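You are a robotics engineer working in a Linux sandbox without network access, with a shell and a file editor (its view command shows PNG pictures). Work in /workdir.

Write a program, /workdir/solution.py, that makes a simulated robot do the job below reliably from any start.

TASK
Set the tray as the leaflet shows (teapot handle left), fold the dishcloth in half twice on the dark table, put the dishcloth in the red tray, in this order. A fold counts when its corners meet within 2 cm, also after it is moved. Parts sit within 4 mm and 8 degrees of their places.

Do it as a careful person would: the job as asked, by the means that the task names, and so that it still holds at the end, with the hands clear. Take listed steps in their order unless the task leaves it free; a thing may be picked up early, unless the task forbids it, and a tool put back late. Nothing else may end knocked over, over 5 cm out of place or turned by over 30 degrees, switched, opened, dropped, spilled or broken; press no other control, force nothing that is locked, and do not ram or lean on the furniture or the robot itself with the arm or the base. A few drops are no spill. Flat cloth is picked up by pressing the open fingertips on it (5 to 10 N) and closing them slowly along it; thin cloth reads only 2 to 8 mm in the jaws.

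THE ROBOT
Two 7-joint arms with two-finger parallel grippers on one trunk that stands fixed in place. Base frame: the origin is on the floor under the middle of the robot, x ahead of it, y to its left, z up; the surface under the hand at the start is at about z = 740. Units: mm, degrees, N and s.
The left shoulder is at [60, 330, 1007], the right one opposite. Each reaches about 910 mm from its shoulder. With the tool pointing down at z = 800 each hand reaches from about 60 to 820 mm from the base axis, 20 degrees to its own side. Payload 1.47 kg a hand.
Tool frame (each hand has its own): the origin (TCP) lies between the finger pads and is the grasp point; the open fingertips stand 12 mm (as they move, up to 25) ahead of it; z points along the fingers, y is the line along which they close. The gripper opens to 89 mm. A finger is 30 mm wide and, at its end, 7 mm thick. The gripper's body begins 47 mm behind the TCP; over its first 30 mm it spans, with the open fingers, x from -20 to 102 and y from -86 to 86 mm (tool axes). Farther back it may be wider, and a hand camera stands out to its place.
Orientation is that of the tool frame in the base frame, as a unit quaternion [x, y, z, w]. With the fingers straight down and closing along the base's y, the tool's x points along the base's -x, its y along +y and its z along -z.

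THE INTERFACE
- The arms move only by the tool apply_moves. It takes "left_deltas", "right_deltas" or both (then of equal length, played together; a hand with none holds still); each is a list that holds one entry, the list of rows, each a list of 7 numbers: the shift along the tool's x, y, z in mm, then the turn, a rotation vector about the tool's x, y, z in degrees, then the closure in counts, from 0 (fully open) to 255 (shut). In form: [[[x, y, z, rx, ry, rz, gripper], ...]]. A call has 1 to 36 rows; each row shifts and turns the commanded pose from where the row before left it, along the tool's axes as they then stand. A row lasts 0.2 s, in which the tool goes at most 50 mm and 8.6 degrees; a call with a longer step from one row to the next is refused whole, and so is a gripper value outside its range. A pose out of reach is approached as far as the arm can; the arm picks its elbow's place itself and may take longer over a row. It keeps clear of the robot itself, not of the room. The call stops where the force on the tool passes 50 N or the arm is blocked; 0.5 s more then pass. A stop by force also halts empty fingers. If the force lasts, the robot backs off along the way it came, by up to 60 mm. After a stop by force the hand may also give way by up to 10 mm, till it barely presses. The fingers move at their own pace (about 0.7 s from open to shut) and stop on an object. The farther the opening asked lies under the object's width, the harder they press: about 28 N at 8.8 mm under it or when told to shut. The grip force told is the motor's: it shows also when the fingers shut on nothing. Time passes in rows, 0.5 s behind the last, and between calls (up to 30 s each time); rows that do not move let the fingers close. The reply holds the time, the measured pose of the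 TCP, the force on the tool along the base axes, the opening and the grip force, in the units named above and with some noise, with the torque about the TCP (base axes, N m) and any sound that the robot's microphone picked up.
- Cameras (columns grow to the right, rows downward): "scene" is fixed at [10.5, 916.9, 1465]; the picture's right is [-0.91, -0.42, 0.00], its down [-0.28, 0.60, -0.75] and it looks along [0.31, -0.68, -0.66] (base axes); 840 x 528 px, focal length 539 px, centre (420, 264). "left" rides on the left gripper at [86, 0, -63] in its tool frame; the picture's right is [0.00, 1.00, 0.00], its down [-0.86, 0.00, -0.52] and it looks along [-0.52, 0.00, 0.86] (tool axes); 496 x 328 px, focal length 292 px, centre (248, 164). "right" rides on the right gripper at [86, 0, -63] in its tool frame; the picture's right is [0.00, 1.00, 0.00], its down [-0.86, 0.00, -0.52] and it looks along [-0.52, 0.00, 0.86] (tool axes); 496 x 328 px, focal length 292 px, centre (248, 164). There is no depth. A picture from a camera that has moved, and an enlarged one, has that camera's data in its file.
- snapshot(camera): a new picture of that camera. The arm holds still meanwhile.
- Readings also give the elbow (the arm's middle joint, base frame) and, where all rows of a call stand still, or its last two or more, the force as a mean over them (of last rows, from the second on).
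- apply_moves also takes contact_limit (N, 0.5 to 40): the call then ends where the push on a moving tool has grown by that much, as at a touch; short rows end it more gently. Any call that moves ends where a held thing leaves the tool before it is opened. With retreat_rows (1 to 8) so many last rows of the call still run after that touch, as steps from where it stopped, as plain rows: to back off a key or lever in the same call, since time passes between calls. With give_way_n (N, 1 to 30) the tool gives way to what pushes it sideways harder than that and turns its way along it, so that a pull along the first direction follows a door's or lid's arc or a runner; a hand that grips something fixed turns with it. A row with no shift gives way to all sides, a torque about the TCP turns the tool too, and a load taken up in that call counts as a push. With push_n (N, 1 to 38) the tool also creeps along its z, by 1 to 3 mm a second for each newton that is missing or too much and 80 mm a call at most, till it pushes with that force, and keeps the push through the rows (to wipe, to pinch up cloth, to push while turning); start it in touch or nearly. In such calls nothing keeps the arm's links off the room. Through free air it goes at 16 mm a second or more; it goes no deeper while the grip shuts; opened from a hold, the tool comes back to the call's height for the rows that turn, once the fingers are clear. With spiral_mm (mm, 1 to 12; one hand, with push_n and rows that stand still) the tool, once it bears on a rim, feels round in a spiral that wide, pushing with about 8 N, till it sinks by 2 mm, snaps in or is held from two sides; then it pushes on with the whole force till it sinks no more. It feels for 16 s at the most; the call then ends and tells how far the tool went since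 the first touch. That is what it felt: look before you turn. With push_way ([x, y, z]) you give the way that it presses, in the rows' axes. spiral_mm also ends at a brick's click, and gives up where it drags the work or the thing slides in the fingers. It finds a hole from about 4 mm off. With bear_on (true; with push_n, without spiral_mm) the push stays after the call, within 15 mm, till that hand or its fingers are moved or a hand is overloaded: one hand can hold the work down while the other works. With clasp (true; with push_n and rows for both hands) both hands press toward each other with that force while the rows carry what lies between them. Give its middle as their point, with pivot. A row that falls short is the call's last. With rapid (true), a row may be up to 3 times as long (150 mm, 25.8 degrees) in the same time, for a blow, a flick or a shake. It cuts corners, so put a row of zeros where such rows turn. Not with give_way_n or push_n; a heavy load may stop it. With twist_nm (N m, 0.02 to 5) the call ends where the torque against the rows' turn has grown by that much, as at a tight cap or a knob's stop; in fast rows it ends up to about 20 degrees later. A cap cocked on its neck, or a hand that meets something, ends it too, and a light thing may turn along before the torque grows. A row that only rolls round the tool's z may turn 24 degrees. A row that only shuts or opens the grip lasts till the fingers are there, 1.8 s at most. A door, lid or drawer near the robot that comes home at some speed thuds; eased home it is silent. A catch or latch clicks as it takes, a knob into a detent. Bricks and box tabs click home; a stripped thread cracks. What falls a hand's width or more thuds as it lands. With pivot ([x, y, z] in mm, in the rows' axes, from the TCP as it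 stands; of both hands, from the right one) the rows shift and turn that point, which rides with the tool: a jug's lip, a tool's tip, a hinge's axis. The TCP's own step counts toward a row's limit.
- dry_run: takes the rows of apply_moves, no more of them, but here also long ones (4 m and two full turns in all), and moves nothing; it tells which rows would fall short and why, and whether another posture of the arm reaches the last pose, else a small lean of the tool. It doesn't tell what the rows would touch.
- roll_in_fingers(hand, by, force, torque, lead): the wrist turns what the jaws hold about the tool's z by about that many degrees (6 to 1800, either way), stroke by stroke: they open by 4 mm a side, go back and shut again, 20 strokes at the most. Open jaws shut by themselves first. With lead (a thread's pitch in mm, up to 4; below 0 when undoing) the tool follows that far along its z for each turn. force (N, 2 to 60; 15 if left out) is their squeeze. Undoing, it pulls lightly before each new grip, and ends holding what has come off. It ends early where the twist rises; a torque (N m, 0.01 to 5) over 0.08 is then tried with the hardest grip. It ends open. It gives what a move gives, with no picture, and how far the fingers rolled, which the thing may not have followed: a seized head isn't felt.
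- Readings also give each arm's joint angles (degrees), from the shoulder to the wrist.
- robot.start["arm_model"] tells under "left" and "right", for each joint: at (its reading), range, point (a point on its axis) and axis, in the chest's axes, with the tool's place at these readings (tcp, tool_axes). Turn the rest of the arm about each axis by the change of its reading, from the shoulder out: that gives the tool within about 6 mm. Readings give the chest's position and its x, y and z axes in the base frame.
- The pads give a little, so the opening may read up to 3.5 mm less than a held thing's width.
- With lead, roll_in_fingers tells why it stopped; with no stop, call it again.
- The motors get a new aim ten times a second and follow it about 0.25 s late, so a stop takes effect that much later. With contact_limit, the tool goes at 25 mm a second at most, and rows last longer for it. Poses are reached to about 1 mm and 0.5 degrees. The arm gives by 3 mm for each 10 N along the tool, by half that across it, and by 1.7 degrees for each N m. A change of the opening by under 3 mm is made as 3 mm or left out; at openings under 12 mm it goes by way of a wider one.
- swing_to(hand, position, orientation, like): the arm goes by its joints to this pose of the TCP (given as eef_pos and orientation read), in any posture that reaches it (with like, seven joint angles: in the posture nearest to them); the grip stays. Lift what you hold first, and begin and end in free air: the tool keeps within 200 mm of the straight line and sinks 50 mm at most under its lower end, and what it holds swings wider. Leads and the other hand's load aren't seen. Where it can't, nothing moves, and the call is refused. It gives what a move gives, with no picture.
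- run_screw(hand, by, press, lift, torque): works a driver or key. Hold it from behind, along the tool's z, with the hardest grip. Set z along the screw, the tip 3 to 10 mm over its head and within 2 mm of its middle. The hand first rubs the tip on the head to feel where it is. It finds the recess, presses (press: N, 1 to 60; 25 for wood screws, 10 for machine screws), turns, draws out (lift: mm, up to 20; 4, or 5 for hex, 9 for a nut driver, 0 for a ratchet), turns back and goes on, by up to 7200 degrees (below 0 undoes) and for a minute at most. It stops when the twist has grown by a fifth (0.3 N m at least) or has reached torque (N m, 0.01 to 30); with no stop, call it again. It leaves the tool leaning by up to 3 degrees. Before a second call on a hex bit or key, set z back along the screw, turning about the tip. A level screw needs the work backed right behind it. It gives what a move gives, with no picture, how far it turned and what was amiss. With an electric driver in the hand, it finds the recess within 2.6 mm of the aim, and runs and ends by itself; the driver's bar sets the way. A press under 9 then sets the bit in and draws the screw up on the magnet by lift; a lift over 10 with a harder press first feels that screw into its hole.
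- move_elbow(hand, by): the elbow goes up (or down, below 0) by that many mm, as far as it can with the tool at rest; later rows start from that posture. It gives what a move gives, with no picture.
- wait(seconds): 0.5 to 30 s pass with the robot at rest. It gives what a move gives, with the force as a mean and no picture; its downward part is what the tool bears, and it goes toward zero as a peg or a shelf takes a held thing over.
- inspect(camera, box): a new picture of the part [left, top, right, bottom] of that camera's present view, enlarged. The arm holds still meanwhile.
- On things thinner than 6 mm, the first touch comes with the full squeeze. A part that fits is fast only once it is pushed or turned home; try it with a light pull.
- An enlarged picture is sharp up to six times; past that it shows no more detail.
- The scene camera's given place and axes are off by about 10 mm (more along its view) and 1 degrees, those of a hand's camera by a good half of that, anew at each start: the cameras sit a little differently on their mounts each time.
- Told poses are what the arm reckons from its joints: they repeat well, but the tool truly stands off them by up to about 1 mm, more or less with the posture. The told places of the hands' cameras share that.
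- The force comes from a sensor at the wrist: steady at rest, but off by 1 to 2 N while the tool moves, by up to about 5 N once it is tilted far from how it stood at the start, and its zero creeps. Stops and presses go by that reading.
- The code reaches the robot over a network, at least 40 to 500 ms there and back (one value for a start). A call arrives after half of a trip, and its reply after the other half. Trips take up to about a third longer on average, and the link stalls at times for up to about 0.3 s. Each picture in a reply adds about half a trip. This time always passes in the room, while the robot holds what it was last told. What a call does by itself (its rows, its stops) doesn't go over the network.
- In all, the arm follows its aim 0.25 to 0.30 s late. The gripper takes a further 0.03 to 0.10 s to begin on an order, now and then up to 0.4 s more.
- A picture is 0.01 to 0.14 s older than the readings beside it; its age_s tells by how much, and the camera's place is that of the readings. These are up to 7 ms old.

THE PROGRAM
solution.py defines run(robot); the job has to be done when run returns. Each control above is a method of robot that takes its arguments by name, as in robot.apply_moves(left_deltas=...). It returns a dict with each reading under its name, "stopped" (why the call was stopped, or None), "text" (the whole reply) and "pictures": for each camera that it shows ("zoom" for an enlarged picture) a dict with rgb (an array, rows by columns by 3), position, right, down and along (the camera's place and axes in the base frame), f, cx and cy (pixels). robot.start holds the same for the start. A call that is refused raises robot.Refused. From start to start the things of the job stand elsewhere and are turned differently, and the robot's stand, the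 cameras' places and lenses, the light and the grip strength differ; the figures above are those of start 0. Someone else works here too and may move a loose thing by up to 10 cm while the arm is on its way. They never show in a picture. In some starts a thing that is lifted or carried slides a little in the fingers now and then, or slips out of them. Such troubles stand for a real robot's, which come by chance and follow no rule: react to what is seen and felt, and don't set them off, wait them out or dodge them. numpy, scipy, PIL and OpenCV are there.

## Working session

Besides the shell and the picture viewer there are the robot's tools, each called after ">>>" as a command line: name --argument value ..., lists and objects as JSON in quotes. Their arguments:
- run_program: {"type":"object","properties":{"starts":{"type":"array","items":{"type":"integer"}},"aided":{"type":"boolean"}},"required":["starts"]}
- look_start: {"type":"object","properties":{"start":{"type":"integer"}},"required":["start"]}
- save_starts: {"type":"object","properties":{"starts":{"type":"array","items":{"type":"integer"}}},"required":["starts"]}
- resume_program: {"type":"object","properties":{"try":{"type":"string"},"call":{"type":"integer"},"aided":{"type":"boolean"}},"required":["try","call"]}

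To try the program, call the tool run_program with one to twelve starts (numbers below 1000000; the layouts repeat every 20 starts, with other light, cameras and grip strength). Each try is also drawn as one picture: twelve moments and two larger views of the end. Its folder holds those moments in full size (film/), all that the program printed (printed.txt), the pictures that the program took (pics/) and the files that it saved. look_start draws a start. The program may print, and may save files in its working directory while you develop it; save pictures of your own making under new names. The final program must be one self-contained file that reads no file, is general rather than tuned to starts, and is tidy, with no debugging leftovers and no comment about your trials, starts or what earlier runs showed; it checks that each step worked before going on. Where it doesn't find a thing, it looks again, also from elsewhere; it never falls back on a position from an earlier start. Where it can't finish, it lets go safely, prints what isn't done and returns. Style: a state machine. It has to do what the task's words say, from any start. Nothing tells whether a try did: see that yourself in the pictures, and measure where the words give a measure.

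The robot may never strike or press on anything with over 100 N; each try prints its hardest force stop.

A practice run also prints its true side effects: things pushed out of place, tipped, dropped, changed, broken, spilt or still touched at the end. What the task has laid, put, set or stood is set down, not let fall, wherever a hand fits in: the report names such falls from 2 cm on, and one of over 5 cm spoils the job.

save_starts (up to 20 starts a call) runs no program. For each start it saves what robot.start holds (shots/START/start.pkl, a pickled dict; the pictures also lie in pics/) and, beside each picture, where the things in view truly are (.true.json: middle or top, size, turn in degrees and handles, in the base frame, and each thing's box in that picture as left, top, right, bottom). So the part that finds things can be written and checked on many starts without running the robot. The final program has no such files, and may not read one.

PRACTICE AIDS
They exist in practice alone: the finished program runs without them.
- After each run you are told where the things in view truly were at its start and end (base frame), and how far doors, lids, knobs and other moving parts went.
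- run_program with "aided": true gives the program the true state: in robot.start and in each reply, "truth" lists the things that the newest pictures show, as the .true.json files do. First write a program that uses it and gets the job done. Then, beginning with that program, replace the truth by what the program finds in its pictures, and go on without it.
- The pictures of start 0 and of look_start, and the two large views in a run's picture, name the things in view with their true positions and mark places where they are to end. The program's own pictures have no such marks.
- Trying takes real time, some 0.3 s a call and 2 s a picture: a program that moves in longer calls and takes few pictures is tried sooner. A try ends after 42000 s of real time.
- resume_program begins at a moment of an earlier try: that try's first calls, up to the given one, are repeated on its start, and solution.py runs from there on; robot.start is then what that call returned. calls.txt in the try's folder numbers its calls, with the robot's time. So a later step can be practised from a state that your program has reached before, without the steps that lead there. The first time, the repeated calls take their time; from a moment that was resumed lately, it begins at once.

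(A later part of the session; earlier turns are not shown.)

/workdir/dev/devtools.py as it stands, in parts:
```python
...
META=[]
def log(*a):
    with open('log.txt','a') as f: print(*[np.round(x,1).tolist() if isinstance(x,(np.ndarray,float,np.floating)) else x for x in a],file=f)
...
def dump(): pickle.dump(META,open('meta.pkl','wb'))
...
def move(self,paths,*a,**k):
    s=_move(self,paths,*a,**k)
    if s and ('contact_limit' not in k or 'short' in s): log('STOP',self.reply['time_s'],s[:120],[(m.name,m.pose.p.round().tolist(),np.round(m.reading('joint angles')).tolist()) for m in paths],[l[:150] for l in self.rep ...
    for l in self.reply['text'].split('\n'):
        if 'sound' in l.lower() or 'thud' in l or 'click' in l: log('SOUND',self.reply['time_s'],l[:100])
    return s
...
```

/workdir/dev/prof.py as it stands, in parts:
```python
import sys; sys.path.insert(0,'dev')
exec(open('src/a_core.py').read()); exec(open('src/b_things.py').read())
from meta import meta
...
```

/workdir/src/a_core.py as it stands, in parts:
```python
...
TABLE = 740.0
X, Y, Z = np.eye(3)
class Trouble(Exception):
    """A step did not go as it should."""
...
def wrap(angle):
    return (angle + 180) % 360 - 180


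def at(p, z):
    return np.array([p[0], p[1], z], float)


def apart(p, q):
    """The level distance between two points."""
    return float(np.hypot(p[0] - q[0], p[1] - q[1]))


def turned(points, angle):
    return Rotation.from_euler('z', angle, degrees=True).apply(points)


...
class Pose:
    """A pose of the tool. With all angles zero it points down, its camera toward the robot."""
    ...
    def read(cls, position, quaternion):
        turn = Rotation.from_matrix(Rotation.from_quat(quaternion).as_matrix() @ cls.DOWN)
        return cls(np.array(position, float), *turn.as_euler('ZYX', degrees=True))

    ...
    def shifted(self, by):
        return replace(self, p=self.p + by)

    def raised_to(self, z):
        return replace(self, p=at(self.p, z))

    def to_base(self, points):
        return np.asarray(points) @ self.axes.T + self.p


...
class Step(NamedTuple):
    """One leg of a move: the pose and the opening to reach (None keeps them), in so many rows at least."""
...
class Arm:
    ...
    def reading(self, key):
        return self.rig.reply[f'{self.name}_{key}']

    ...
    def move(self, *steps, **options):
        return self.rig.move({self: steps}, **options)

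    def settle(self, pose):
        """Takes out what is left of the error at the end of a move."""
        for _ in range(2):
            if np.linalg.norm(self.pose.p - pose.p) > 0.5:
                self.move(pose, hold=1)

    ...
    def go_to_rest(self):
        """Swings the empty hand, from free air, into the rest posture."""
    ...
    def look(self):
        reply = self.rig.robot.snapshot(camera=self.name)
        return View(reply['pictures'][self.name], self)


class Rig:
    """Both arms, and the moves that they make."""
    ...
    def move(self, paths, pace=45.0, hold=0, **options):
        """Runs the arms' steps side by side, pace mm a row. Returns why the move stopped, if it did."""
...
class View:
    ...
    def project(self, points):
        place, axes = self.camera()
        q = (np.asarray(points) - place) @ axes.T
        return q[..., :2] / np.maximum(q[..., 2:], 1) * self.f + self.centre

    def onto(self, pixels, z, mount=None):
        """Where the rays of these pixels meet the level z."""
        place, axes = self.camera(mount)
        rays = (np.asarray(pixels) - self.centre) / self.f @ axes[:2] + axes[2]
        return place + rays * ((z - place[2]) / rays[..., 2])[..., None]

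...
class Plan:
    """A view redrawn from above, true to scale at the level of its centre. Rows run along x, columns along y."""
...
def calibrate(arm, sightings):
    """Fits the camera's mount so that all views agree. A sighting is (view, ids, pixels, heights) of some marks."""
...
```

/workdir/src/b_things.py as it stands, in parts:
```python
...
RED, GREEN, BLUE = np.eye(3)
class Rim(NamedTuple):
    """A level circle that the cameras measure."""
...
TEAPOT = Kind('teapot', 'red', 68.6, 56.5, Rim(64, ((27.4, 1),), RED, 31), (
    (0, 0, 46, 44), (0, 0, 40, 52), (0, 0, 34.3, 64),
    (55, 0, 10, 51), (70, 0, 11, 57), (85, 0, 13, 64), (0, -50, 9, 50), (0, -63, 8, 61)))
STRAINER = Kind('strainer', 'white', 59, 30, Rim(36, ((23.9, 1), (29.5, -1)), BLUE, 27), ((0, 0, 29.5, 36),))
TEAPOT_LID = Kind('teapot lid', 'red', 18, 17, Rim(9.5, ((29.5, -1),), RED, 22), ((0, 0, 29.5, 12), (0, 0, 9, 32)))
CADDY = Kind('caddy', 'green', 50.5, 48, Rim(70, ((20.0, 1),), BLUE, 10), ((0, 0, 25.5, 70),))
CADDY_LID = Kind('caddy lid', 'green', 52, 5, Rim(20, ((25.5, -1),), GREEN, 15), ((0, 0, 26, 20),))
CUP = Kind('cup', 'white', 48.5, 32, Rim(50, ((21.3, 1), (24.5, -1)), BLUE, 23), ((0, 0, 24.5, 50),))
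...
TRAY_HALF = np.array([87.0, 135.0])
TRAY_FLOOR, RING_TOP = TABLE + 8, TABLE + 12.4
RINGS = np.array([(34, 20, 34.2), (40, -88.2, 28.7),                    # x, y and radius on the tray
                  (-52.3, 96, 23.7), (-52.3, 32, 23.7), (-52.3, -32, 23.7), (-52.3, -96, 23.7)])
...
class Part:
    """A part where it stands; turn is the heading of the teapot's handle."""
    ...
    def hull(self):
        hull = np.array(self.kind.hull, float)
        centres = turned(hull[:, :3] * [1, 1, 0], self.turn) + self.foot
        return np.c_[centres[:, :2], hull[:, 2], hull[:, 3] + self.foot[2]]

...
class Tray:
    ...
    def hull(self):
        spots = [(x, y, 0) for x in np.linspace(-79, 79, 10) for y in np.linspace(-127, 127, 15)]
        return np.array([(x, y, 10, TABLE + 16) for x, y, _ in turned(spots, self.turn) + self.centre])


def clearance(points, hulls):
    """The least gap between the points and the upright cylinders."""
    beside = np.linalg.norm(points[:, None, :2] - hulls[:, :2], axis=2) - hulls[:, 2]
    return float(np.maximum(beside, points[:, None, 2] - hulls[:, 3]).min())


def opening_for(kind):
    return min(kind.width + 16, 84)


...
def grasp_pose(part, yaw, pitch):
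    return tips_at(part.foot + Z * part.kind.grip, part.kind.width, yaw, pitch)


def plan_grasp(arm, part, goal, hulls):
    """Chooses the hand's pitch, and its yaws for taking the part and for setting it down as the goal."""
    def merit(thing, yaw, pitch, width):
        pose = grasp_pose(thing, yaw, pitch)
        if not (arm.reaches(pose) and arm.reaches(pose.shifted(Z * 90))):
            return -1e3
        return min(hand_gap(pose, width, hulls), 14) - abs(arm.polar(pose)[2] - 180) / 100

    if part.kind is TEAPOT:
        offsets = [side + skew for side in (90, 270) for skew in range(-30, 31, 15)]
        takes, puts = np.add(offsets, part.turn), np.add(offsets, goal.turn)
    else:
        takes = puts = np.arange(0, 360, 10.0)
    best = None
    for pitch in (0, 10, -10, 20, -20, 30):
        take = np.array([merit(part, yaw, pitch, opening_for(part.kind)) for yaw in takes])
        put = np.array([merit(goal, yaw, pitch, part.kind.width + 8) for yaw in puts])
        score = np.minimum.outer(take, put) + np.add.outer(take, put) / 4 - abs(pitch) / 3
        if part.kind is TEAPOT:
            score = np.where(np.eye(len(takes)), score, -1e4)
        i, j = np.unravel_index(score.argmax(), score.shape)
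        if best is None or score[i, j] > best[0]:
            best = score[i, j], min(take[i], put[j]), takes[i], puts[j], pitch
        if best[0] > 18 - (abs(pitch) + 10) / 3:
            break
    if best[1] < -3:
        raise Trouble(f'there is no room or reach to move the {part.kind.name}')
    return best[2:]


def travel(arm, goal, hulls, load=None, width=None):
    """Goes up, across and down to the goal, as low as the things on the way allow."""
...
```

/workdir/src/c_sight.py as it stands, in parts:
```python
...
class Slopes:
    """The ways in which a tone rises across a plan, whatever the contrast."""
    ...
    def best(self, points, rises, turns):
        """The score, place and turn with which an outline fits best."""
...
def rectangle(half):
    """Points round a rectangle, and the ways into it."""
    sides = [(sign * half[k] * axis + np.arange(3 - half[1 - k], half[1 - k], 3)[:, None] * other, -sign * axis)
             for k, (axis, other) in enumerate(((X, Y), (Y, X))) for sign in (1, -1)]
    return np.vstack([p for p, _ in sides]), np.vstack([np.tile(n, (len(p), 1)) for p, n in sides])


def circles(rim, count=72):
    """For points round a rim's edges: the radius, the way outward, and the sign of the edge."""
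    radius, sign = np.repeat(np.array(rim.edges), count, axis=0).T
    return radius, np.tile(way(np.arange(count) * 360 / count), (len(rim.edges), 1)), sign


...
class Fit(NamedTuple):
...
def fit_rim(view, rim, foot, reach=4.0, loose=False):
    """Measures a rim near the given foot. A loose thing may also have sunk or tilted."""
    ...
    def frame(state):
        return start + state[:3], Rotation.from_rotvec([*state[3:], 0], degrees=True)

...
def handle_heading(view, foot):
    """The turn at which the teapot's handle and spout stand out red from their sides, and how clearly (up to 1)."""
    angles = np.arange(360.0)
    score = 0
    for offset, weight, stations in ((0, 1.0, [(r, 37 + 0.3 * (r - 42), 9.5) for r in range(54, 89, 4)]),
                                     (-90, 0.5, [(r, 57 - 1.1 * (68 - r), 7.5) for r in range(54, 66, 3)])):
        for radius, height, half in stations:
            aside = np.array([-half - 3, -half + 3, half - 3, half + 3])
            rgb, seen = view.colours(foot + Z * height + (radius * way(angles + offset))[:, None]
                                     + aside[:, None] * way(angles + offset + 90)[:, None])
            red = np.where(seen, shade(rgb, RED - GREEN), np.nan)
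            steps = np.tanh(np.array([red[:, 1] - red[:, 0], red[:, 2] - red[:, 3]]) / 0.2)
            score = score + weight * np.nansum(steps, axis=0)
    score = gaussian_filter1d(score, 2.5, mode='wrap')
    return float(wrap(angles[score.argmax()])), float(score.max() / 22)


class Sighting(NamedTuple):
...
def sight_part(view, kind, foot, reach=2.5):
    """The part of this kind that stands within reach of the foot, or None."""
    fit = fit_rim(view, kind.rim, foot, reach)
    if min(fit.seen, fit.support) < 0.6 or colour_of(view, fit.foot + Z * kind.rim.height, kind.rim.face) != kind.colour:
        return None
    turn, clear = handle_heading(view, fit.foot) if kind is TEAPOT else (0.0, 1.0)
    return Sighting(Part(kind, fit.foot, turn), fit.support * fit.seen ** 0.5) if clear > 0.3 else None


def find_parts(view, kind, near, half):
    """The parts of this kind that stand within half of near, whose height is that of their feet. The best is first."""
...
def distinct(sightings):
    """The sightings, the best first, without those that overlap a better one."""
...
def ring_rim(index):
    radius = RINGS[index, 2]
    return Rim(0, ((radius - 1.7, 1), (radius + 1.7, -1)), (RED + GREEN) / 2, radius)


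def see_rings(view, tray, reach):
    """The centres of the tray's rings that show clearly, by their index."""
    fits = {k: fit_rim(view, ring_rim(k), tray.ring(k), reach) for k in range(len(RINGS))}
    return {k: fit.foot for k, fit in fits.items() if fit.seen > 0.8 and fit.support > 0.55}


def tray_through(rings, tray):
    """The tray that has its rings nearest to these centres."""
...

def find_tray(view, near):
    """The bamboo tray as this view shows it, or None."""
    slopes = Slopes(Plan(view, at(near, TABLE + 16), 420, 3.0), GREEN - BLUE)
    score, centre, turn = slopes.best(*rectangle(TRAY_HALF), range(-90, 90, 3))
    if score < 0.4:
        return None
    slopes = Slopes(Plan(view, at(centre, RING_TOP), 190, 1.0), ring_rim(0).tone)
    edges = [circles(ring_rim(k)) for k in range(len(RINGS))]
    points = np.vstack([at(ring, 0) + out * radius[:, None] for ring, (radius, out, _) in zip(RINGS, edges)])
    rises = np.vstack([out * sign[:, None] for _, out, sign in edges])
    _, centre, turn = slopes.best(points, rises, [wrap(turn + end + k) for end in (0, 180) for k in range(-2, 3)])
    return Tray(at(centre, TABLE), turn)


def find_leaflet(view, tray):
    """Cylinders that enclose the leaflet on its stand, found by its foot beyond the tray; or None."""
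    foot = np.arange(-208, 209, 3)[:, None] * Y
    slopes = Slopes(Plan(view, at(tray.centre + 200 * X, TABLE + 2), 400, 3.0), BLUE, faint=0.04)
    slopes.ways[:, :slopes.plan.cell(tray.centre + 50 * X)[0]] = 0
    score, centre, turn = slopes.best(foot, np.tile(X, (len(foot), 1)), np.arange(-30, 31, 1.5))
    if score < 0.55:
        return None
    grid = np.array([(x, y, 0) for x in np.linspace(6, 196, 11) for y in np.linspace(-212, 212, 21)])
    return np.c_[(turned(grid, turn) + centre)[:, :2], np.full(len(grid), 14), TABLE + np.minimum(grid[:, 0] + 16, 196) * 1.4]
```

View /workdir/dev/a.png

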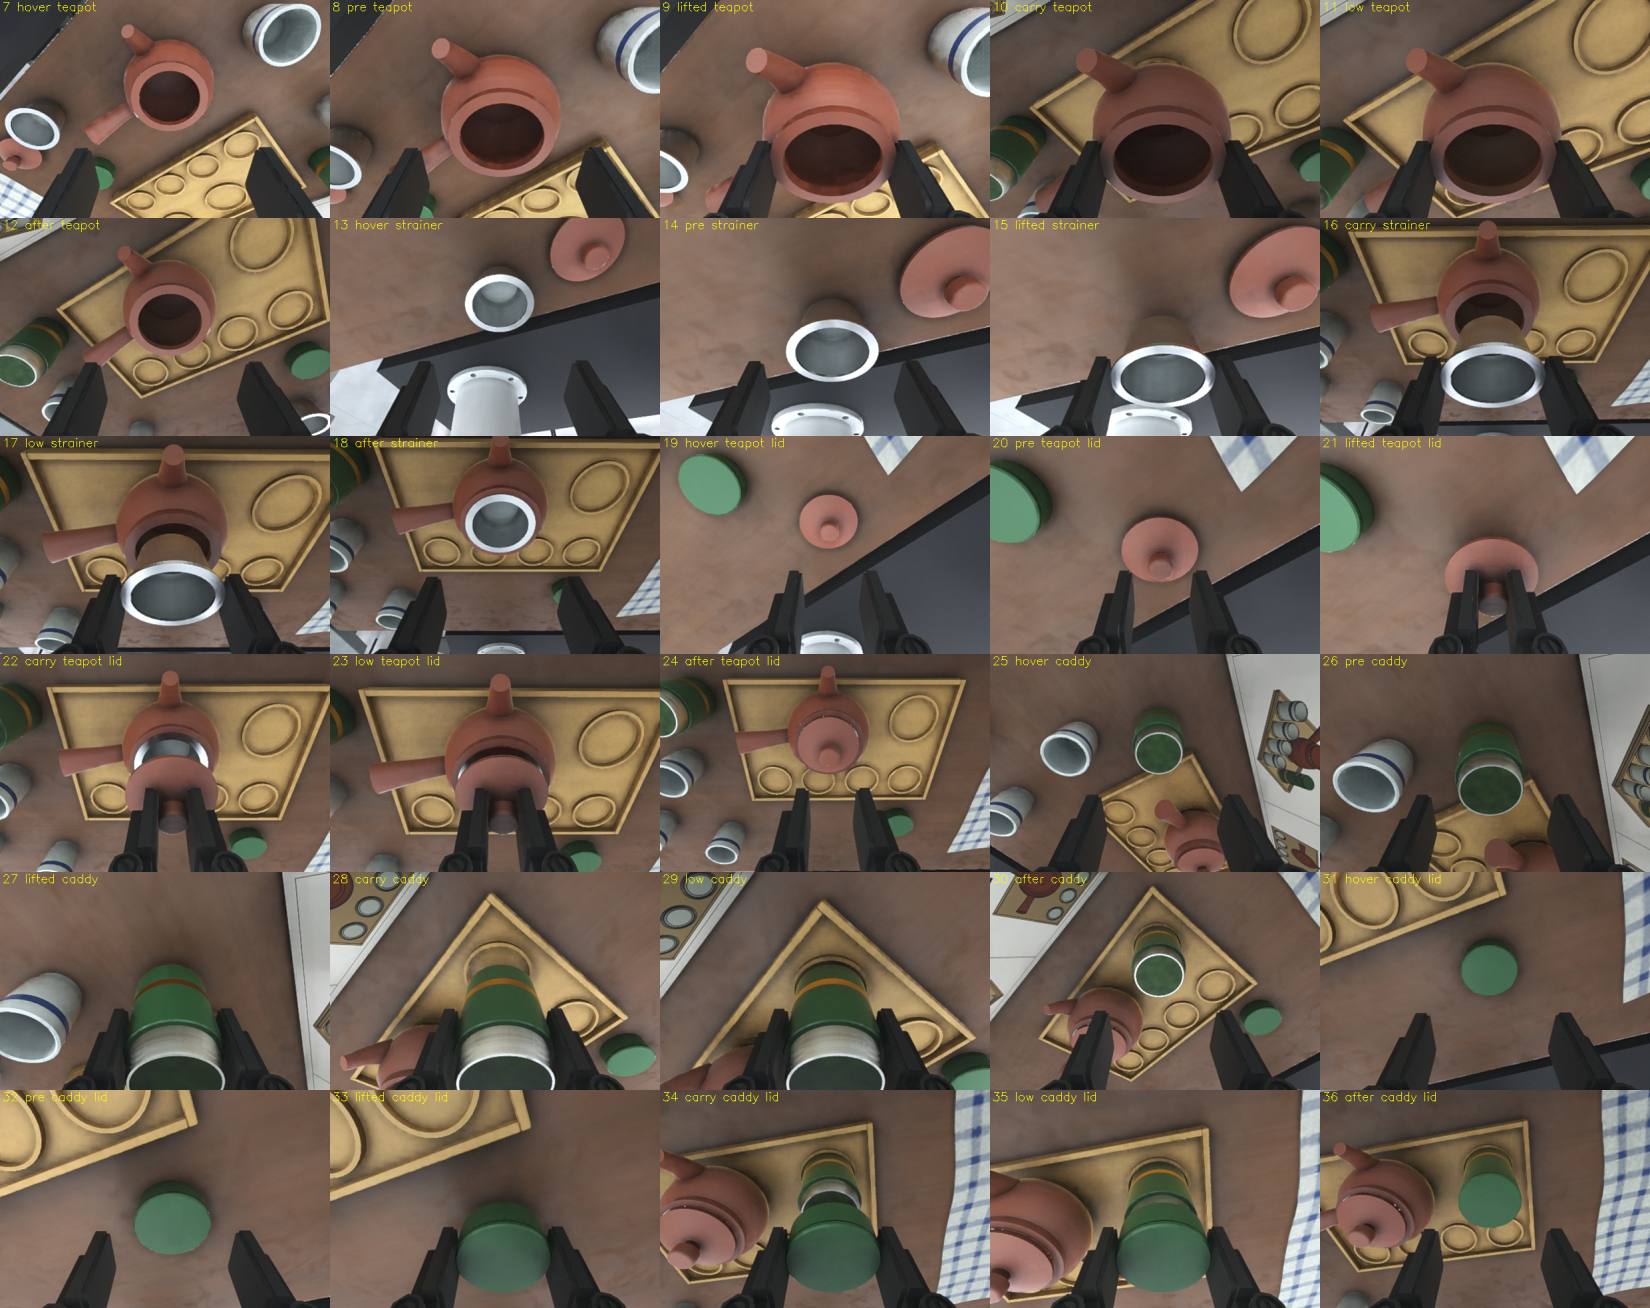

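```bash
cd /workdir && python3 - <<'EOF'
s=open('src/c_sight.py').read()
s=s.replace("float(score.max() / 22)","float(min(score.max() / 9, 1))")
s=s.replace("    return Sighting(Part(kind, fit.foot, turn), fit.support * fit.seen ** 0.5) if clear > 0.3 else None","    return Sighting(Part(kind, fit.foot, turn), fit.support * (fit.seen * clear) ** 0.5) if clear > 0.4 else None")
open('src/c_sight.py','w').write(s)
s=open('src/b_things.py').read()
s=s.replace("Rim(20, ((25.5, -1),), GREEN, 15)","Rim(20, ((25.5, -1),), GREEN - RED / 2, 15)")
open('src/b_things.py','w').write(s)
EOF
cat > src/e_tea.py <<'EOF'


# ---------------------------------------------------------------- setting the tray

class Place(NamedTuple):
    """A place in the leaflet. Heights count from the tray's floor."""
    kind: Kind
    ring: int
    seat: float         # height of the part's foot when it sits there
    brim: float         # height of what it has to pass into or over
    push: float = 0.0   # N that it takes to go home


LEAFLET = (Place(TEAPOT, 0, 0, 5), Place(STRAINER, 0, 30, 64), Place(TEAPOT_LID, 0, 59, 66),
           Place(CADDY, 1, 0, 5), Place(CADDY_LID, 1, 53, 70, push=15), *(Place(CUP, k, 0, 5) for k in (5, 4, 3, 2)))
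HANDLE_LEFT = 90.0


class Table:
    """What is known to stand on the table."""

    def __init__(self):
        self.tray, self.leaflet, self.parts = None, None, []

    @property
    def loose(self):
        return [part for part in self.parts if not part.placed]

    def hulls(self, *but):
        hulls = [[[0, 0, 0, 0]], self.tray and self.tray.hull(), self.leaflet]
        return np.vstack([h for h in hulls if h is not None] + [part.hull() for part in self.parts if part not in but])

    def on_ring(self, index):
        return [part for part in self.parts if part.placed and apart(part.foot, self.tray.ring(index)) < 15]

    def sight_loose(self, view, kinds, near, half):
        """The parts of these kinds that the view shows standing on the bare table."""
        taken = self.hulls(*self.loose)
        return [s for kind in kinds for s in find_parts(view, kind, at(near, TABLE), half)
                if clearance(s.part.foot[None], taken) > 12]

    def move_tray(self, tray):
        for part in self.parts:
            if part.placed:
                part.foot = tray.centre + turned(part.foot - self.tray.centre, tray.turn - self.tray.turn)
                part.turn += tray.turn - self.tray.turn
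        self.tray = tray

    def take_stock(self, sightings, wanted):
        """Takes for the loose parts those on which two views agree. Returns the kinds that are still missing."""
        def votes(one):
            return sum(s.score - 0.45 for s in sightings
                       if s.part.kind is one.part.kind and apart(s.part.foot, one.part.foot) < 5)

        missing, found = list(wanted), []
        for sighting in sorted(sightings, key=lambda s: (-votes(s), -s.score)):
            part = sighting.part
            if votes(sighting) > 0.6 and part.kind in missing and all(apart(part.foot, p.foot) > 40 for p in found):
                missing.remove(part.kind)
                found.append(part)
        self.parts = [part for part in self.parts if part.placed] + found
        return missing

    def update(self, view, near):
        """Follows the loose parts in a close view. Returns those that it shows."""
        shown, strays = [], []
        for part, score in distinct(self.sight_loose(view, {part.kind for part in self.loose}, near, 170)):
            known = min(self.loose, key=lambda p: apart(p.foot, part.foot))
            if known.kind is part.kind and apart(known.foot, part.foot) < 12:
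                known.foot, known.turn = part.foot, part.turn if score > 0.8 else known.turn
                shown.append(known)
            elif score > 0.85 and apart(known.foot, part.foot) > 12:
                strays.append(part)
        for part in strays:
            gone = [p for p in self.loose if p.kind is part.kind and p not in shown and apart(p.foot, part.foot) < 130]
            if len(gone) == 1 and fit_rim(view, part.kind.rim, gone[0].foot).support < 0.5:
                gone[0].foot, gone[0].turn = part.foot, part.turn
                shown += gone
        return shown


class TraySetting:
    """The states in which the left hand sets the tray. Each returns the next."""

    SURVEY = (((-140, -90), 400, 180), ((-140, 150), 400, 180), ((-20, 270), 420, 180), ((120, 170), 450, 180),
              ((-110, -40), 380, 270), ((-100, 220), 380, 90), ((80, 260), 400, 90), ((-200, 60), 330, 270),
              ((60, -100), 450, 180), ((-60, 380), 420, 180))

    def __init__(self, rig, table, then):
        self.arm, self.table, self.then = rig.left, table, then
        self.todo = list(LEAFLET)
        self.calibrated = False
        self.part = self.goal = self.grasp = self.held = None

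    @property
    def place(self):
        return self.todo[0]

    def look_at(self, target, distance, yaw):
        return look_at(self.arm, target, distance, yaw, self.table.hulls())

    def find_tray(self):
        """Finds the tray and the leaflet from high above."""
        table = self.table
        for spot in ((470, 230), (580, 230), (500, 80), (500, 380)):
            view = self.look_at(at(spot, TABLE), 540, 180)
            tray = view and find_tray(view, at(spot, TABLE))
            if tray:
                table.move_tray(tray)
                leaflet = find_leaflet(view, tray)
                if leaflet is not None:
                    table.leaflet = leaflet
                    return self.measure_tray
        raise Trouble('the tray and the leaflet were not found')

    def measure_tray(self):
        """Measures the rings from three sides, which also shows how the camera sits on the hand."""
        table, sightings = self.table, []
        for shift, distance, yaw in (((0, 50), 300, 270), ((0, 0), 250, 180), ((-20, -40), 300, 90)):
            view = self.look_at(table.tray.centre + at(shift, 0), distance, yaw)
            tray = view and fit_tray(view, table.tray)
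            rings = tray and see_rings(view, tray, 2.5)
            if rings:
                sightings.append((view, np.array(list(rings)), view.project(list(rings.values())), RING_TOP))
        if not self.calibrated and len(sightings) == 3:
            self.calibrated = calibrate(self.arm, sightings) < 0.4
        if not (self.calibrated and sightings):
            raise Trouble("the tray's rings were not seen well")
        rings = [ring for view, ids, pixels, z in sightings for ring in zip(ids, view.onto(pixels, z))]
        table.move_tray(tray_through(rings, tray or table.tray))
        return self.survey

    def survey(self):
        """Looks round the tray till all parts that are not yet on it are found."""
        table, wanted, sightings = self.table, [place.kind for place in self.todo], []
        missing = wanted
        for shift, distance, yaw in self.SURVEY:
            view = self.look_at(table.tray.centre + at(shift, 0), distance, yaw)
            if view:
                sightings += table.sight_loose(view, set(wanted), table.tray.centre + at(shift, 0), 380)
                missing = table.take_stock(sightings, wanted)
            if not missing:
                return self.choose
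        raise Trouble(f'the {missing[0].name} was not found')

    def choose(self):
        """Takes up the leaflet's next step."""
        if not self.todo:
            return self.then
        if abs(self.arm.reading('joint angles')[2]) > 35:
            self.arm.move(self.arm.pose.raised_to(max(self.arm.pose.p[2], TABLE + 230)))
            self.arm.go_to_rest()
        ring = self.table.tray.ring(self.place.ring)
        self.part = min((p for p in self.table.loose if p.kind is self.place.kind), key=lambda p: apart(p.foot, ring))
        return self.approach

    def seat(self):
        """The part as it is to sit."""
        below = self.table.on_ring(self.place.ring)
        centre = below[0].foot if below else self.table.tray.ring(self.place.ring)
        return Part(self.place.kind, at(centre, TRAY_FLOOR + self.place.seat), HANDLE_LEFT + self.table.tray.turn)

    def approach(self):
        """Goes over the part and sees whether it and its neighbours still stand where they stood."""
        table, part, kind = self.table, self.part, self.part.kind
        before = np.array([p.foot for p in table.loose])
        self.grasp = plan_grasp(self.arm, part, self.seat(), table.hulls(part, *table.on_ring(self.place.ring)))
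        hover = grasp_pose(part, self.grasp.take, self.grasp.pitch).shifted(Z * (kind.top - kind.grip + 70))
        travel(self.arm, hover, table.hulls(), width=opening_for(kind))
        if part not in table.update(self.arm.look(), part.foot):
            raise Trouble(f'the {kind.name} is not where it was')
        return self.approach if abs(before - [p.foot for p in table.loose]).max() > 8 else self.grip

    def grip(self):
        arm, part, kind = self.arm, self.part, self.part.kind
        pose = grasp_pose(part, self.grasp.take, self.grasp.pitch)
        above = pose.shifted(Z * (kind.top - kind.grip + 15))
        arm.move(above, hold=1)
        arm.settle(above)
        fit = fit_rim(arm.look(), kind.rim, part.foot)
        if fit.support < 0.5 or apart(fit.foot, part.foot) > 4:
            raise Trouble(f'the {kind.name} is not where it was')
        arm.move(pose, pace=5, contact_limit=6)
        if arm.pose.p[2] > pose.p[2] + 4:
            raise Trouble(f'the fingers met something above the {kind.name}')
        arm.move(Step(width=kind.width - 7, rows=2), hold=2)
        self.held = Held(arm, part)
        self.held.check()
        return self.carry

    def carry(self):
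        arm, table, held = self.arm, self.table, self.held
        arm.move(arm.pose.shifted(Z * 20), pace=10, hold=1)
        held.check()
        goal = self.seat()
        over = replace(goal, foot=at(goal.foot, TRAY_FLOOR + self.place.brim + 28))
        travel(arm, held.pose_for(over, self.grasp.put), table.hulls(self.part), load=held.now())
        view = arm.look()
        held.follow(view)
        rings = see_rings(view, table.tray, 4)
        if any(apart(centre, table.tray.ring(k)) > 2.5 for k, centre in rings.items()):
            table.move_tray(tray_through(list(rings.items()), table.tray))
        return self.set_down

    def set_down(self):
        arm, held, place, goal = self.arm, self.held, self.place, self.seat()
        pose = held.pose_for(goal, self.grasp.put)
        above = pose.shifted(Z * (place.brim - place.seat + 5))
        arm.move(above, hold=1)
        arm.settle(above)
        arm.move(pose.shifted(-Z * 6), pace=2.5, contact_limit=5)
        if place.push:
            arm.move(Step(rows=12), push_n=place.push)
        if arm.pose.p[2] > pose.p[2] + (9 if place.kind is STRAINER else 2.5):
            arm.move(Step(rows=4), push_n=place.push or 9, spiral_mm=4)
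        self.part.foot, self.part.turn = at(held.now().foot, goal.foot[2]), goal.turn
        arm.move(Step(width=place.kind.width + 8), hold=2)
        self.held = None
        arm.move(arm.pose.shifted(Z * (place.kind.top - place.kind.grip + 65)), pace=20, hold=1)
        return self.check

    def check(self):
        """Sees whether the part sits in its place; if not, it is taken again."""
        part, goal, view = self.part, self.seat(), self.arm.look()
        fit = fit_rim(view, part.kind.rim, part.foot, 6)
        if fit.support < 0.45:
            raise Trouble(f'the {part.kind.name} is not on the tray')
        part.foot = fit.foot
        if part.kind is TEAPOT:
            part.turn = handle_heading(view, part.foot)[0]
        if apart(part.foot, goal.foot) > 3 or abs(wrap(part.turn - goal.turn)) > 5:
            raise Trouble(f'the {part.kind.name} does not sit in its place')
        part.placed = True
        self.todo.pop(0)
        if self.table.loose:
            self.table.update(view, part.foot)
        return self.choose


class Held:
    """A part in the hand: its foot and its axis in the tool's frame."""

    def __init__(self, arm, part):
        self.arm, self.part, self.pose = arm, part, arm.pose
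        self.foot = (part.foot - arm.pose.p) @ arm.pose.axes * [1, 0, 1]
        self.axis = Z @ arm.pose.axes
        self.first = self.measure(arm.look())

    def measure(self, view):
        pose = view.pose
        fit = fit_rim(view, self.part.kind.rim, pose.to_base(self.foot), 5, loose=True)
        if fit.seen > 0.4 and fit.support > 0.6:
            return (fit.foot - pose.p) @ pose.axes, fit.axis @ pose.axes
        return None

    def check(self):
        if abs(self.arm.width - self.part.kind.width + 1) > 3.5:
            raise Trouble(f'the {self.part.kind.name} is not held')

    def follow(self, view):
        """Takes account of a slide in the fingers."""
        self.check()
        last, self.last = self.first, self.measure(view)
        if last and self.last:
            slide, tilt = self.last[0] - last[0], self.last[1] - last[1]
            if np.linalg.norm(slide) > 2.5 or np.linalg.norm(tilt) > 0.06:
                self.foot, self.axis, self.first = self.foot + slide * [1, 0, 1], self.axis + tilt, self.last

    def now(self):
        pose = self.arm.pose
        return replace(self.part, foot=pose.to_base(self.foot), turn=self.part.turn + pose.yaw - self.pose.yaw)

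    def pose_for(self, goal, yaw):
        """The pose of the hand with which the part stands upright as the goal."""
        if self.part.kind is TEAPOT:
            yaw = self.pose.yaw + goal.turn - self.part.turn
        pose = Pose(goal.foot, yaw, float(np.degrees(np.arctan2(self.axis[0], -self.axis[2]))))
        return pose.shifted(-pose.axes @ self.foot)
EOF
python3 - <<'EOF'
s=open('/workdir/src/c_sight.py').read()
old=s[s.index("def find_tray("):s.index("def find_leaflet(")]
new='''def fit_tray(view, tray, ends=(0,)):
    """The tray near this one whose rings fit the view best."""
    slopes = Slopes(Plan(view, at(tray.centre, RING_TOP), 190, 1.0), ring_rim(0).tone)
    edges = [circles(ring_rim(k)) for k in range(len(RINGS))]
    points = np.vstack([at(ring, 0) + out * radius[:, None] for ring, (radius, out, _) in zip(RINGS, edges)])
    rises = np.vstack([out * sign[:, None] for _, out, sign in edges])
    _, centre, turn = slopes.best(points, rises, [wrap(tray.turn + end + k) for end in ends for k in range(-2, 3)])
    return Tray(at(centre, TABLE), turn)


def find_tray(view, near):
    """The bamboo tray as this view shows it, or None."""
    slopes = Slopes(Plan(view, at(near, TABLE + 16), 420, 3.0), GREEN - BLUE)
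    score, centre, turn = slopes.best(*rectangle(TRAY_HALF), range(-90, 90, 3))
    return fit_tray(view, Tray(centre, turn), (0, 180)) if score > 0.4 else None


'''
s=s.replace(old,new); open('/workdir/src/c_sight.py','w').write(s)
s=open('/workdir/src/b_things.py').read()
s=s.replace('''def plan_grasp(arm, part, goal, hulls):
    """Chooses the hand's pitch, and its yaws for taking the part and for setting it down as the goal."""
''','''class Grasp(NamedTuple):
    """The hand's yaws for taking a part and for setting it down, and its pitch."""
    take: float
    put: float
    pitch: float


def plan_grasp(arm, part, goal, hulls):
    """The grasp with the most room round the hand, where the part stands and where it is to stand."""
''').replace("return best[2:]","return Grasp(*best[2:])")
open('/workdir/src/b_things.py','w').write(s)
EOF
python3 - <<'EOF'
import sys; sys.path.insert(0,'/workdir')
exec(open('/workdir/src/a_core.py').read())
p=Pose(np.zeros(3),70,20); a=Z@p.axes; print(a,np.degrees(np.arctan2(a[0],-a[2])))
EOF
cat > dev/t1.py <<'EOF'
KINDS={'clay teapot':TEAPOT,'tea strainer':STRAINER,'teapot lid':TEAPOT_LID,'green tea caddy':CADDY,'caddy lid':CADDY_LID,'tasting cup':CUP}
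def tfoot(t):
    f=at(t['centre'],t['foot_top_z'][0]); return f+turned([12.8,26.7,0],t['yaw']) if t['name']=='clay teapot' else f
def terr(rig,part):
    T=[t for t in rig.truth or [] if KINDS.get(t['name']) is part.kind]
    if not T: return None
    t=min(T,key=lambda t:apart(tfoot(t),part.foot)); return np.round(part.foot-tfoot(t),1).tolist()+([round(wrap(part.turn-t['yaw']+90))] if part.kind is TEAPOT else [])+[t.get('tilt')]
def run(robot):
    import traceback
    rig=Rig(robot); rig.truth=[]; table=Table(); tea=TraySetting(rig,table,None); L=rig.left
    try:
        rig.right.go_to_rest(); L.move(L.pose.raised_to(max(L.pose.p[2],1040)))
        state=tea.find_tray; fails=0
        while state:
            n=state.__name__; t0=rig.reply['time_s']
            try: state=state()
            except Trouble as e:
                log('TROUBLE',n,e,t0); fails+=1
                if fails>2 or tea.held or n=='check': break
                L.move(L.pose.shifted(Z*60)); state=tea.find_tray; continue
            if n=='measure_tray': log('tray',table.tray.centre,table.tray.turn,L.mount,t0)
            if n=='survey': log('survey',len(META),t0)
            if n=='approach': log('==',tea.part.kind.name,t0,np.array(tea.grasp),'err',terr(rig,tea.part))
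            if n=='grip': log(' w',L.width,'held',tea.held.foot,tea.held.first and tea.held.first[0])
            if n=='carry': log(' w',L.width,'held',tea.held.foot,tea.held.last and (tea.held.last[0].round(1).tolist(),((tea.held.last[1]-tea.held.axis)*57).round(1).tolist()),'err',terr(rig,tea.held.now()))
            if n=='check': log(' err',terr(rig,tea.part),'off',(tea.part.foot-table.tray.ring(LEAFLET[8-len(tea.todo)].ring))[:2])
        log('END',len(tea.todo),rig.reply['time_s'])
    except Exception: log(traceback.format_exc())
    finally: dump()
_mv2=Rig.move
def move2(self,paths,*a,**k):
    s=_mv2(self,paths,*a,**k)
    if k.get('contact_limit')==5 or 'push_n' in k: log('  put',{x:k[x] for x in k if x!='pace'},'z',self.left.pose.p[2],'dz',(self.left.pose.p[2]-paths[self.left][0].p[2]-6) if 'contact_limit' in k else '',self.left.reading('force'),s and s[:50])
    return s
Rig.move=move2
EOF
echo 'cd /workdir; cat src/a_core.py src/b_things.py src/c_sight.py src/d_cloth.py src/e_tea.py dev/devtools.py dev/$1.py > solution.py; python3 -c "import solution"' > dev/mkt.sh; sh dev/mkt.sh t1
```

```text
[ 0.34202014  0.         -0.93969262] 20.0
```

>>> run_program --starts '[100,101,102,103]' --aided true

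```text
start 100: the program ran to its end; ended at 63 s after 28 calls; force stops 0; side effects: none; picture: runs/044_start100/film.png
truly, at the start (base frame, mm): clay teapot middle [306.0, 307.0, 772.0], turned 4.0 degrees; tea strainer middle [249.0, 138.0, 758.0], turned 90.0 degrees; teapot lid middle [247.0, 55.0, 756.0], turned 78.0 degrees; green tea caddy middle [328.0, 168.0, 775.0], turned 87.0 degrees; caddy lid middle [338.0, 66.0, 750.0], turned 70.0 degrees; tasting cup middle [541.0, 437.0, 765.0], turned 134.0 degrees; tasting cup middle [255.0, 472.0, 765.0], turned -59.0 degrees; tasting cup middle [371.0, 447.0, 765.0], turned 74.0 degrees; tasting cup middle [432.0, 537.0, 765.0], turned -119.0 degrees; dishcloth middle [378.0, -133.0, 741.0], its own corners [[205.0, 13.0, 741.0], [200.0, -261.0, 741.0], [543.0, -273.0, 741.0], [548.0, 1.0, 742.0]], 100% lying open; dark table top [530.0, 0.0, 740.0], turned -90.0 degrees; bamboo tea tray middle [485.0, 225.0, 748.0], turned -90.0 degrees; tea tray leaflet middle [755.0, 148.0, 873.0], turned -90.0 degrees; red tray middle [400.0, -400.0, 755.0], turned -90.0 degrees
truly, at the end (base frame, mm): clay teapot middle [306.0, 307.0, 772.0], turned 4.0 degrees; tea strainer middle [249.0, 138.0, 758.0], turned 90.0 degrees; teapot lid middle [247.0, 55.0, 756.0], turned 78.0 degrees; green tea caddy middle [328.0, 168.0, 775.0], turned 87.0 degrees; caddy lid middle [338.0, 66.0, 750.0], turned 70.0 degrees; tasting cup middle [541.0, 437.0, 765.0], turned 134.0 degrees; tasting cup middle [255.0, 472.0, 765.0], turned -59.0 degrees; tasting cup middle [371.0, 447.0, 765.0], turned 74.0 degrees; tasting cup middle [432.0, 537.0, 765.0], turned -119.0 degrees; dishcloth middle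 [378.0, -133.0, 741.0], its own corners [[205.0, 13.0, 741.0], [200.0, -261.0, 741.0], [543.0, -273.0, 741.0], [548.0, 1.0, 742.0]], 100% lying open; dark table top [530.0, 0.0, 740.0], turned -90.0 degrees; towel basket top [400.0, -400.0, 745.0], turned -90.0 degrees; bamboo tea tray middle [485.0, 225.0, 748.0], turned -90.0 degrees; red tray middle [400.0, -400.0, 755.0], turned -90.0 degrees; tea tray leaflet middle [755.0, 148.0, 873.0], turned -90.0 degrees

start 101: the program ran to its end; ended at 434 s after 220 calls; force stops 0; side effects: none; picture: runs/044_start101/film.png
truly, at the start (base frame, mm): clay teapot middle [367.0, 294.0, 772.0], turned 1.0 degrees; tea strainer middle [361.0, 162.0, 758.0], turned 104.0 degrees; teapot lid middle [327.0, 77.0, 756.0], turned 90.0 degrees; green tea caddy middle [452.0, 164.0, 775.0], turned 94.0 degrees; caddy lid middle [431.0, 60.0, 750.0], turned 97.0 degrees; tasting cup middle [380.0, 542.0, 765.0], turned 46.0 degrees; tasting cup middle [772.0, 397.0, 765.0], turned 54.0 degrees; tasting cup middle [527.0, 416.0, 765.0], turned 47.0 degrees; tasting cup middle [376.0, 450.0, 765.0], turned -14.0 degrees; dishcloth middle [466.0, -131.0, 741.0], its own corners [[286.0, 7.0, 741.0], [295.0, -266.0, 741.0], [638.0, -261.0, 741.0], [629.0, 12.0, 742.0]], 100% lying open; dark table top [630.0, 0.0, 740.0], turned -90.0 degrees; towel basket top [500.0, -400.0, 745.0], turned -90.0 degrees; bamboo tea tray middle [585.0, 225.0, 748.0], turned -90.0 degrees
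truly, at the end (base frame, mm): clay teapot middle [632.0, 272.0, 780.0], turned 179.0 degrees; tea strainer middle [619.0, 246.0, 796.0], turned 123.0 degrees; teapot lid middle [620.0, 247.0, 823.0], turned 120.0 degrees; green tea caddy middle [626.0, 138.0, 783.0], turned 74.0 degrees; tasting cup middle [533.0, 322.0, 773.0], turned 106.0 degrees; tasting cup middle [533.0, 258.0, 773.0], turned 54.0 degrees; tasting cup middle [534.0, 130.0, 773.0], turned 17.0 degrees; tasting cup middle [534.0, 193.0, 773.0], turned -144.0 degrees; dishcloth middle [466.0, -131.0, 741.0], its own corners [[286.0, 7.0, 741.0], [295.0, -266.0, 741.0], [638.0, -261.0, 741.0], [629.0, 12.0, 742.0]], 100% lying open; towel basket top [500.0, -400.0, 745.0], turned -90.0 degrees; bamboo tea tray middle [585.0, 225.0, 748.0], turned -90.0 degrees; red tray middle [500.0, -400.0, 755.0], turned -90.0 degrees; tea tray leaflet middle [824.0, 121.0, 873.0], turned -94.0 degrees

start 102: the program ran to its end; ended at 72 s after 34 calls; force stops 0; side effects: none; picture: runs/044_start102/film.png
truly, at the start (base frame, mm): clay teapot middle [375.0, 211.0, 772.0], turned -2.0 degrees; tea strainer middle [344.0, 62.0, 758.0], turned 84.0 degrees; teapot lid middle [353.0, -33.0, 756.0], turned 116.0 degrees; green tea caddy middle [441.0, 55.0, 775.0], turned 96.0 degrees; caddy lid middle [507.0, -53.0, 750.0], turned 87.0 degrees; tasting cup middle [590.0, 319.0, 765.0], turned 133.0 degrees; tasting cup middle [591.0, 432.0, 765.0], turned -9.0 degrees; tasting cup middle [502.0, 367.0, 765.0], turned 27.0 degrees; tasting cup middle [339.0, 375.0, 765.0], turned -117.0 degrees; dishcloth middle [491.0, -248.0, 741.0], its own corners [[317.0, -104.0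, 741.0], [314.0, -377.0, 741.0], [657.0, -386.0, 741.0], [660.0, -112.0, 742.0]], 100% lying open; dark table top [630.0, -100.0, 740.0], turned -90.0 degrees; towel basket top [500.0, -500.0, 745.0], turned -90.0 degrees; bamboo tea tray middle [585.0, 125.0, 748.0], turned -90.0 degrees; tea tray leaflet middle [826.0, 163.0, 873.0], turned -94.0 degrees; red tray middle [500.0, -500.0, 755.0], turned -90.0 degrees
truly, at the end (base frame, mm): clay teapot middle [375.0, 211.0, 772.0], turned -2.0 degrees; tea strainer middle [344.0, 62.0, 758.0], turned 84.0 degrees; teapot lid middle [353.0, -33.0, 756.0], turned 116.0 degrees; green tea caddy middle [441.0, 55.0, 775.0], turned 96.0 degrees; caddy lid middle [507.0, -53.0, 750.0], turned 87.0 degrees; tasting cup middle [590.0, 319.0, 765.0], turned 133.0 degrees; tasting cup middle [591.0, 432.0, 765.0], turned -9.0 degrees; tasting cup middle [502.0, 367.0, 765.0], turned 27.0 degrees; tasting cup middle [339.0, 375.0, 765.0], turned -117.0 degrees; dishcloth middle [491.0, -248.0, 741.0], its own corners [[317.0, -104.0, 741.0], [314.0, -377.0, 741.0], [657.0, -386.0, 741.0], [660.0, -112.0, 742.0]], 100% lying open; dark table top [630.0, -100.0, 740.0], turned -90.0 degrees; towel basket top [500.0, -500.0, 745.0], turned -90.0 degrees; bamboo tea tray middle [585.0, 125.0, 748.0], turned -90.0 degrees; red tray middle [500.0, -500.0, 755.0], turned -90.0 degrees; tea tray leaflet middle [826.0, 163.0, 873.0], turned -94.0 degrees

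start 103: the program ran to its end; ended at 99 s after 48 calls; force stops 0; side effects: none; picture: runs/044_start103/film.png
truly, at the start (base frame, mm): clay teapot middle [343.0, 243.0, 772.0], turned 0.0 degrees; teapot lid middle [292.0, 17.0, 756.0], turned 76.0 degrees; green tea caddy middle [379.0, 102.0, 775.0], turned -90.0 degrees; caddy lid middle [397.0, 19.0, 750.0], turned 89.0 degrees; tasting cup middle [561.0, 428.0, 765.0], turned 93.0 degrees; tasting cup middle [354.0, 486.0, 765.0], turned -78.0 degrees; tasting cup middle [367.0, 405.0, 765.0], turned -51.0 degrees; tasting cup middle [637.0, 383.0, 765.0], turned -152.0 degrees; dishcloth middle [498.0, -190.0, 741.0], its own corners [[325.0, -43.0, 741.0], [320.0, -317.0, 741.0], [663.0, -329.0, 741.0], [668.0, -55.0, 742.0]], 100% lying open; dark table top [580.0, -50.0, 740.0], turned -90.0 degrees; towel basket top [450.0, -450.0, 745.0], turned -90.0 degrees; bamboo tea tray middle [535.0, 175.0, 748.0], turned -90.0 degrees; red tray middle [450.0, -450.0, 755.0], turned -90.0 degrees
truly, at the end (base frame, mm): clay teapot middle [343.0, 243.0, 772.0], turned 0.0 degrees; tea strainer middle [280.0, 108.0, 758.0], turned 87.0 degrees; teapot lid middle [292.0, 17.0, 756.0], turned 76.0 degrees; green tea caddy middle [379.0, 102.0, 775.0], turned -90.0 degrees; caddy lid middle [397.0, 19.0, 750.0], turned 89.0 degrees; tasting cup middle [561.0, 428.0, 765.0], turned 93.0 degrees; tasting cup middle [354.0, 486.0, 765.0], turned -78.0 degrees; tasting cup middle [367.0, 405.0, 765.0], turned -51.0 degrees; tasting cup middle [637.0, 383.0, 765.0], turned -152.0 degrees; dishcloth middle [498.0, -190.0, 741.0], its own corners [[325.0, -43.0, 741.0], [320.0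, -317.0, 741.0], [663.0, -329.0, 741.0], [668.0, -55.0, 742.0]], 100% lying open; dark table top [580.0, -50.0, 740.0], turned -90.0 degrees; towel basket top [450.0, -450.0, 745.0], turned -90.0 degrees; red tray middle [450.0, -450.0, 755.0], turned -90.0 degrees
```

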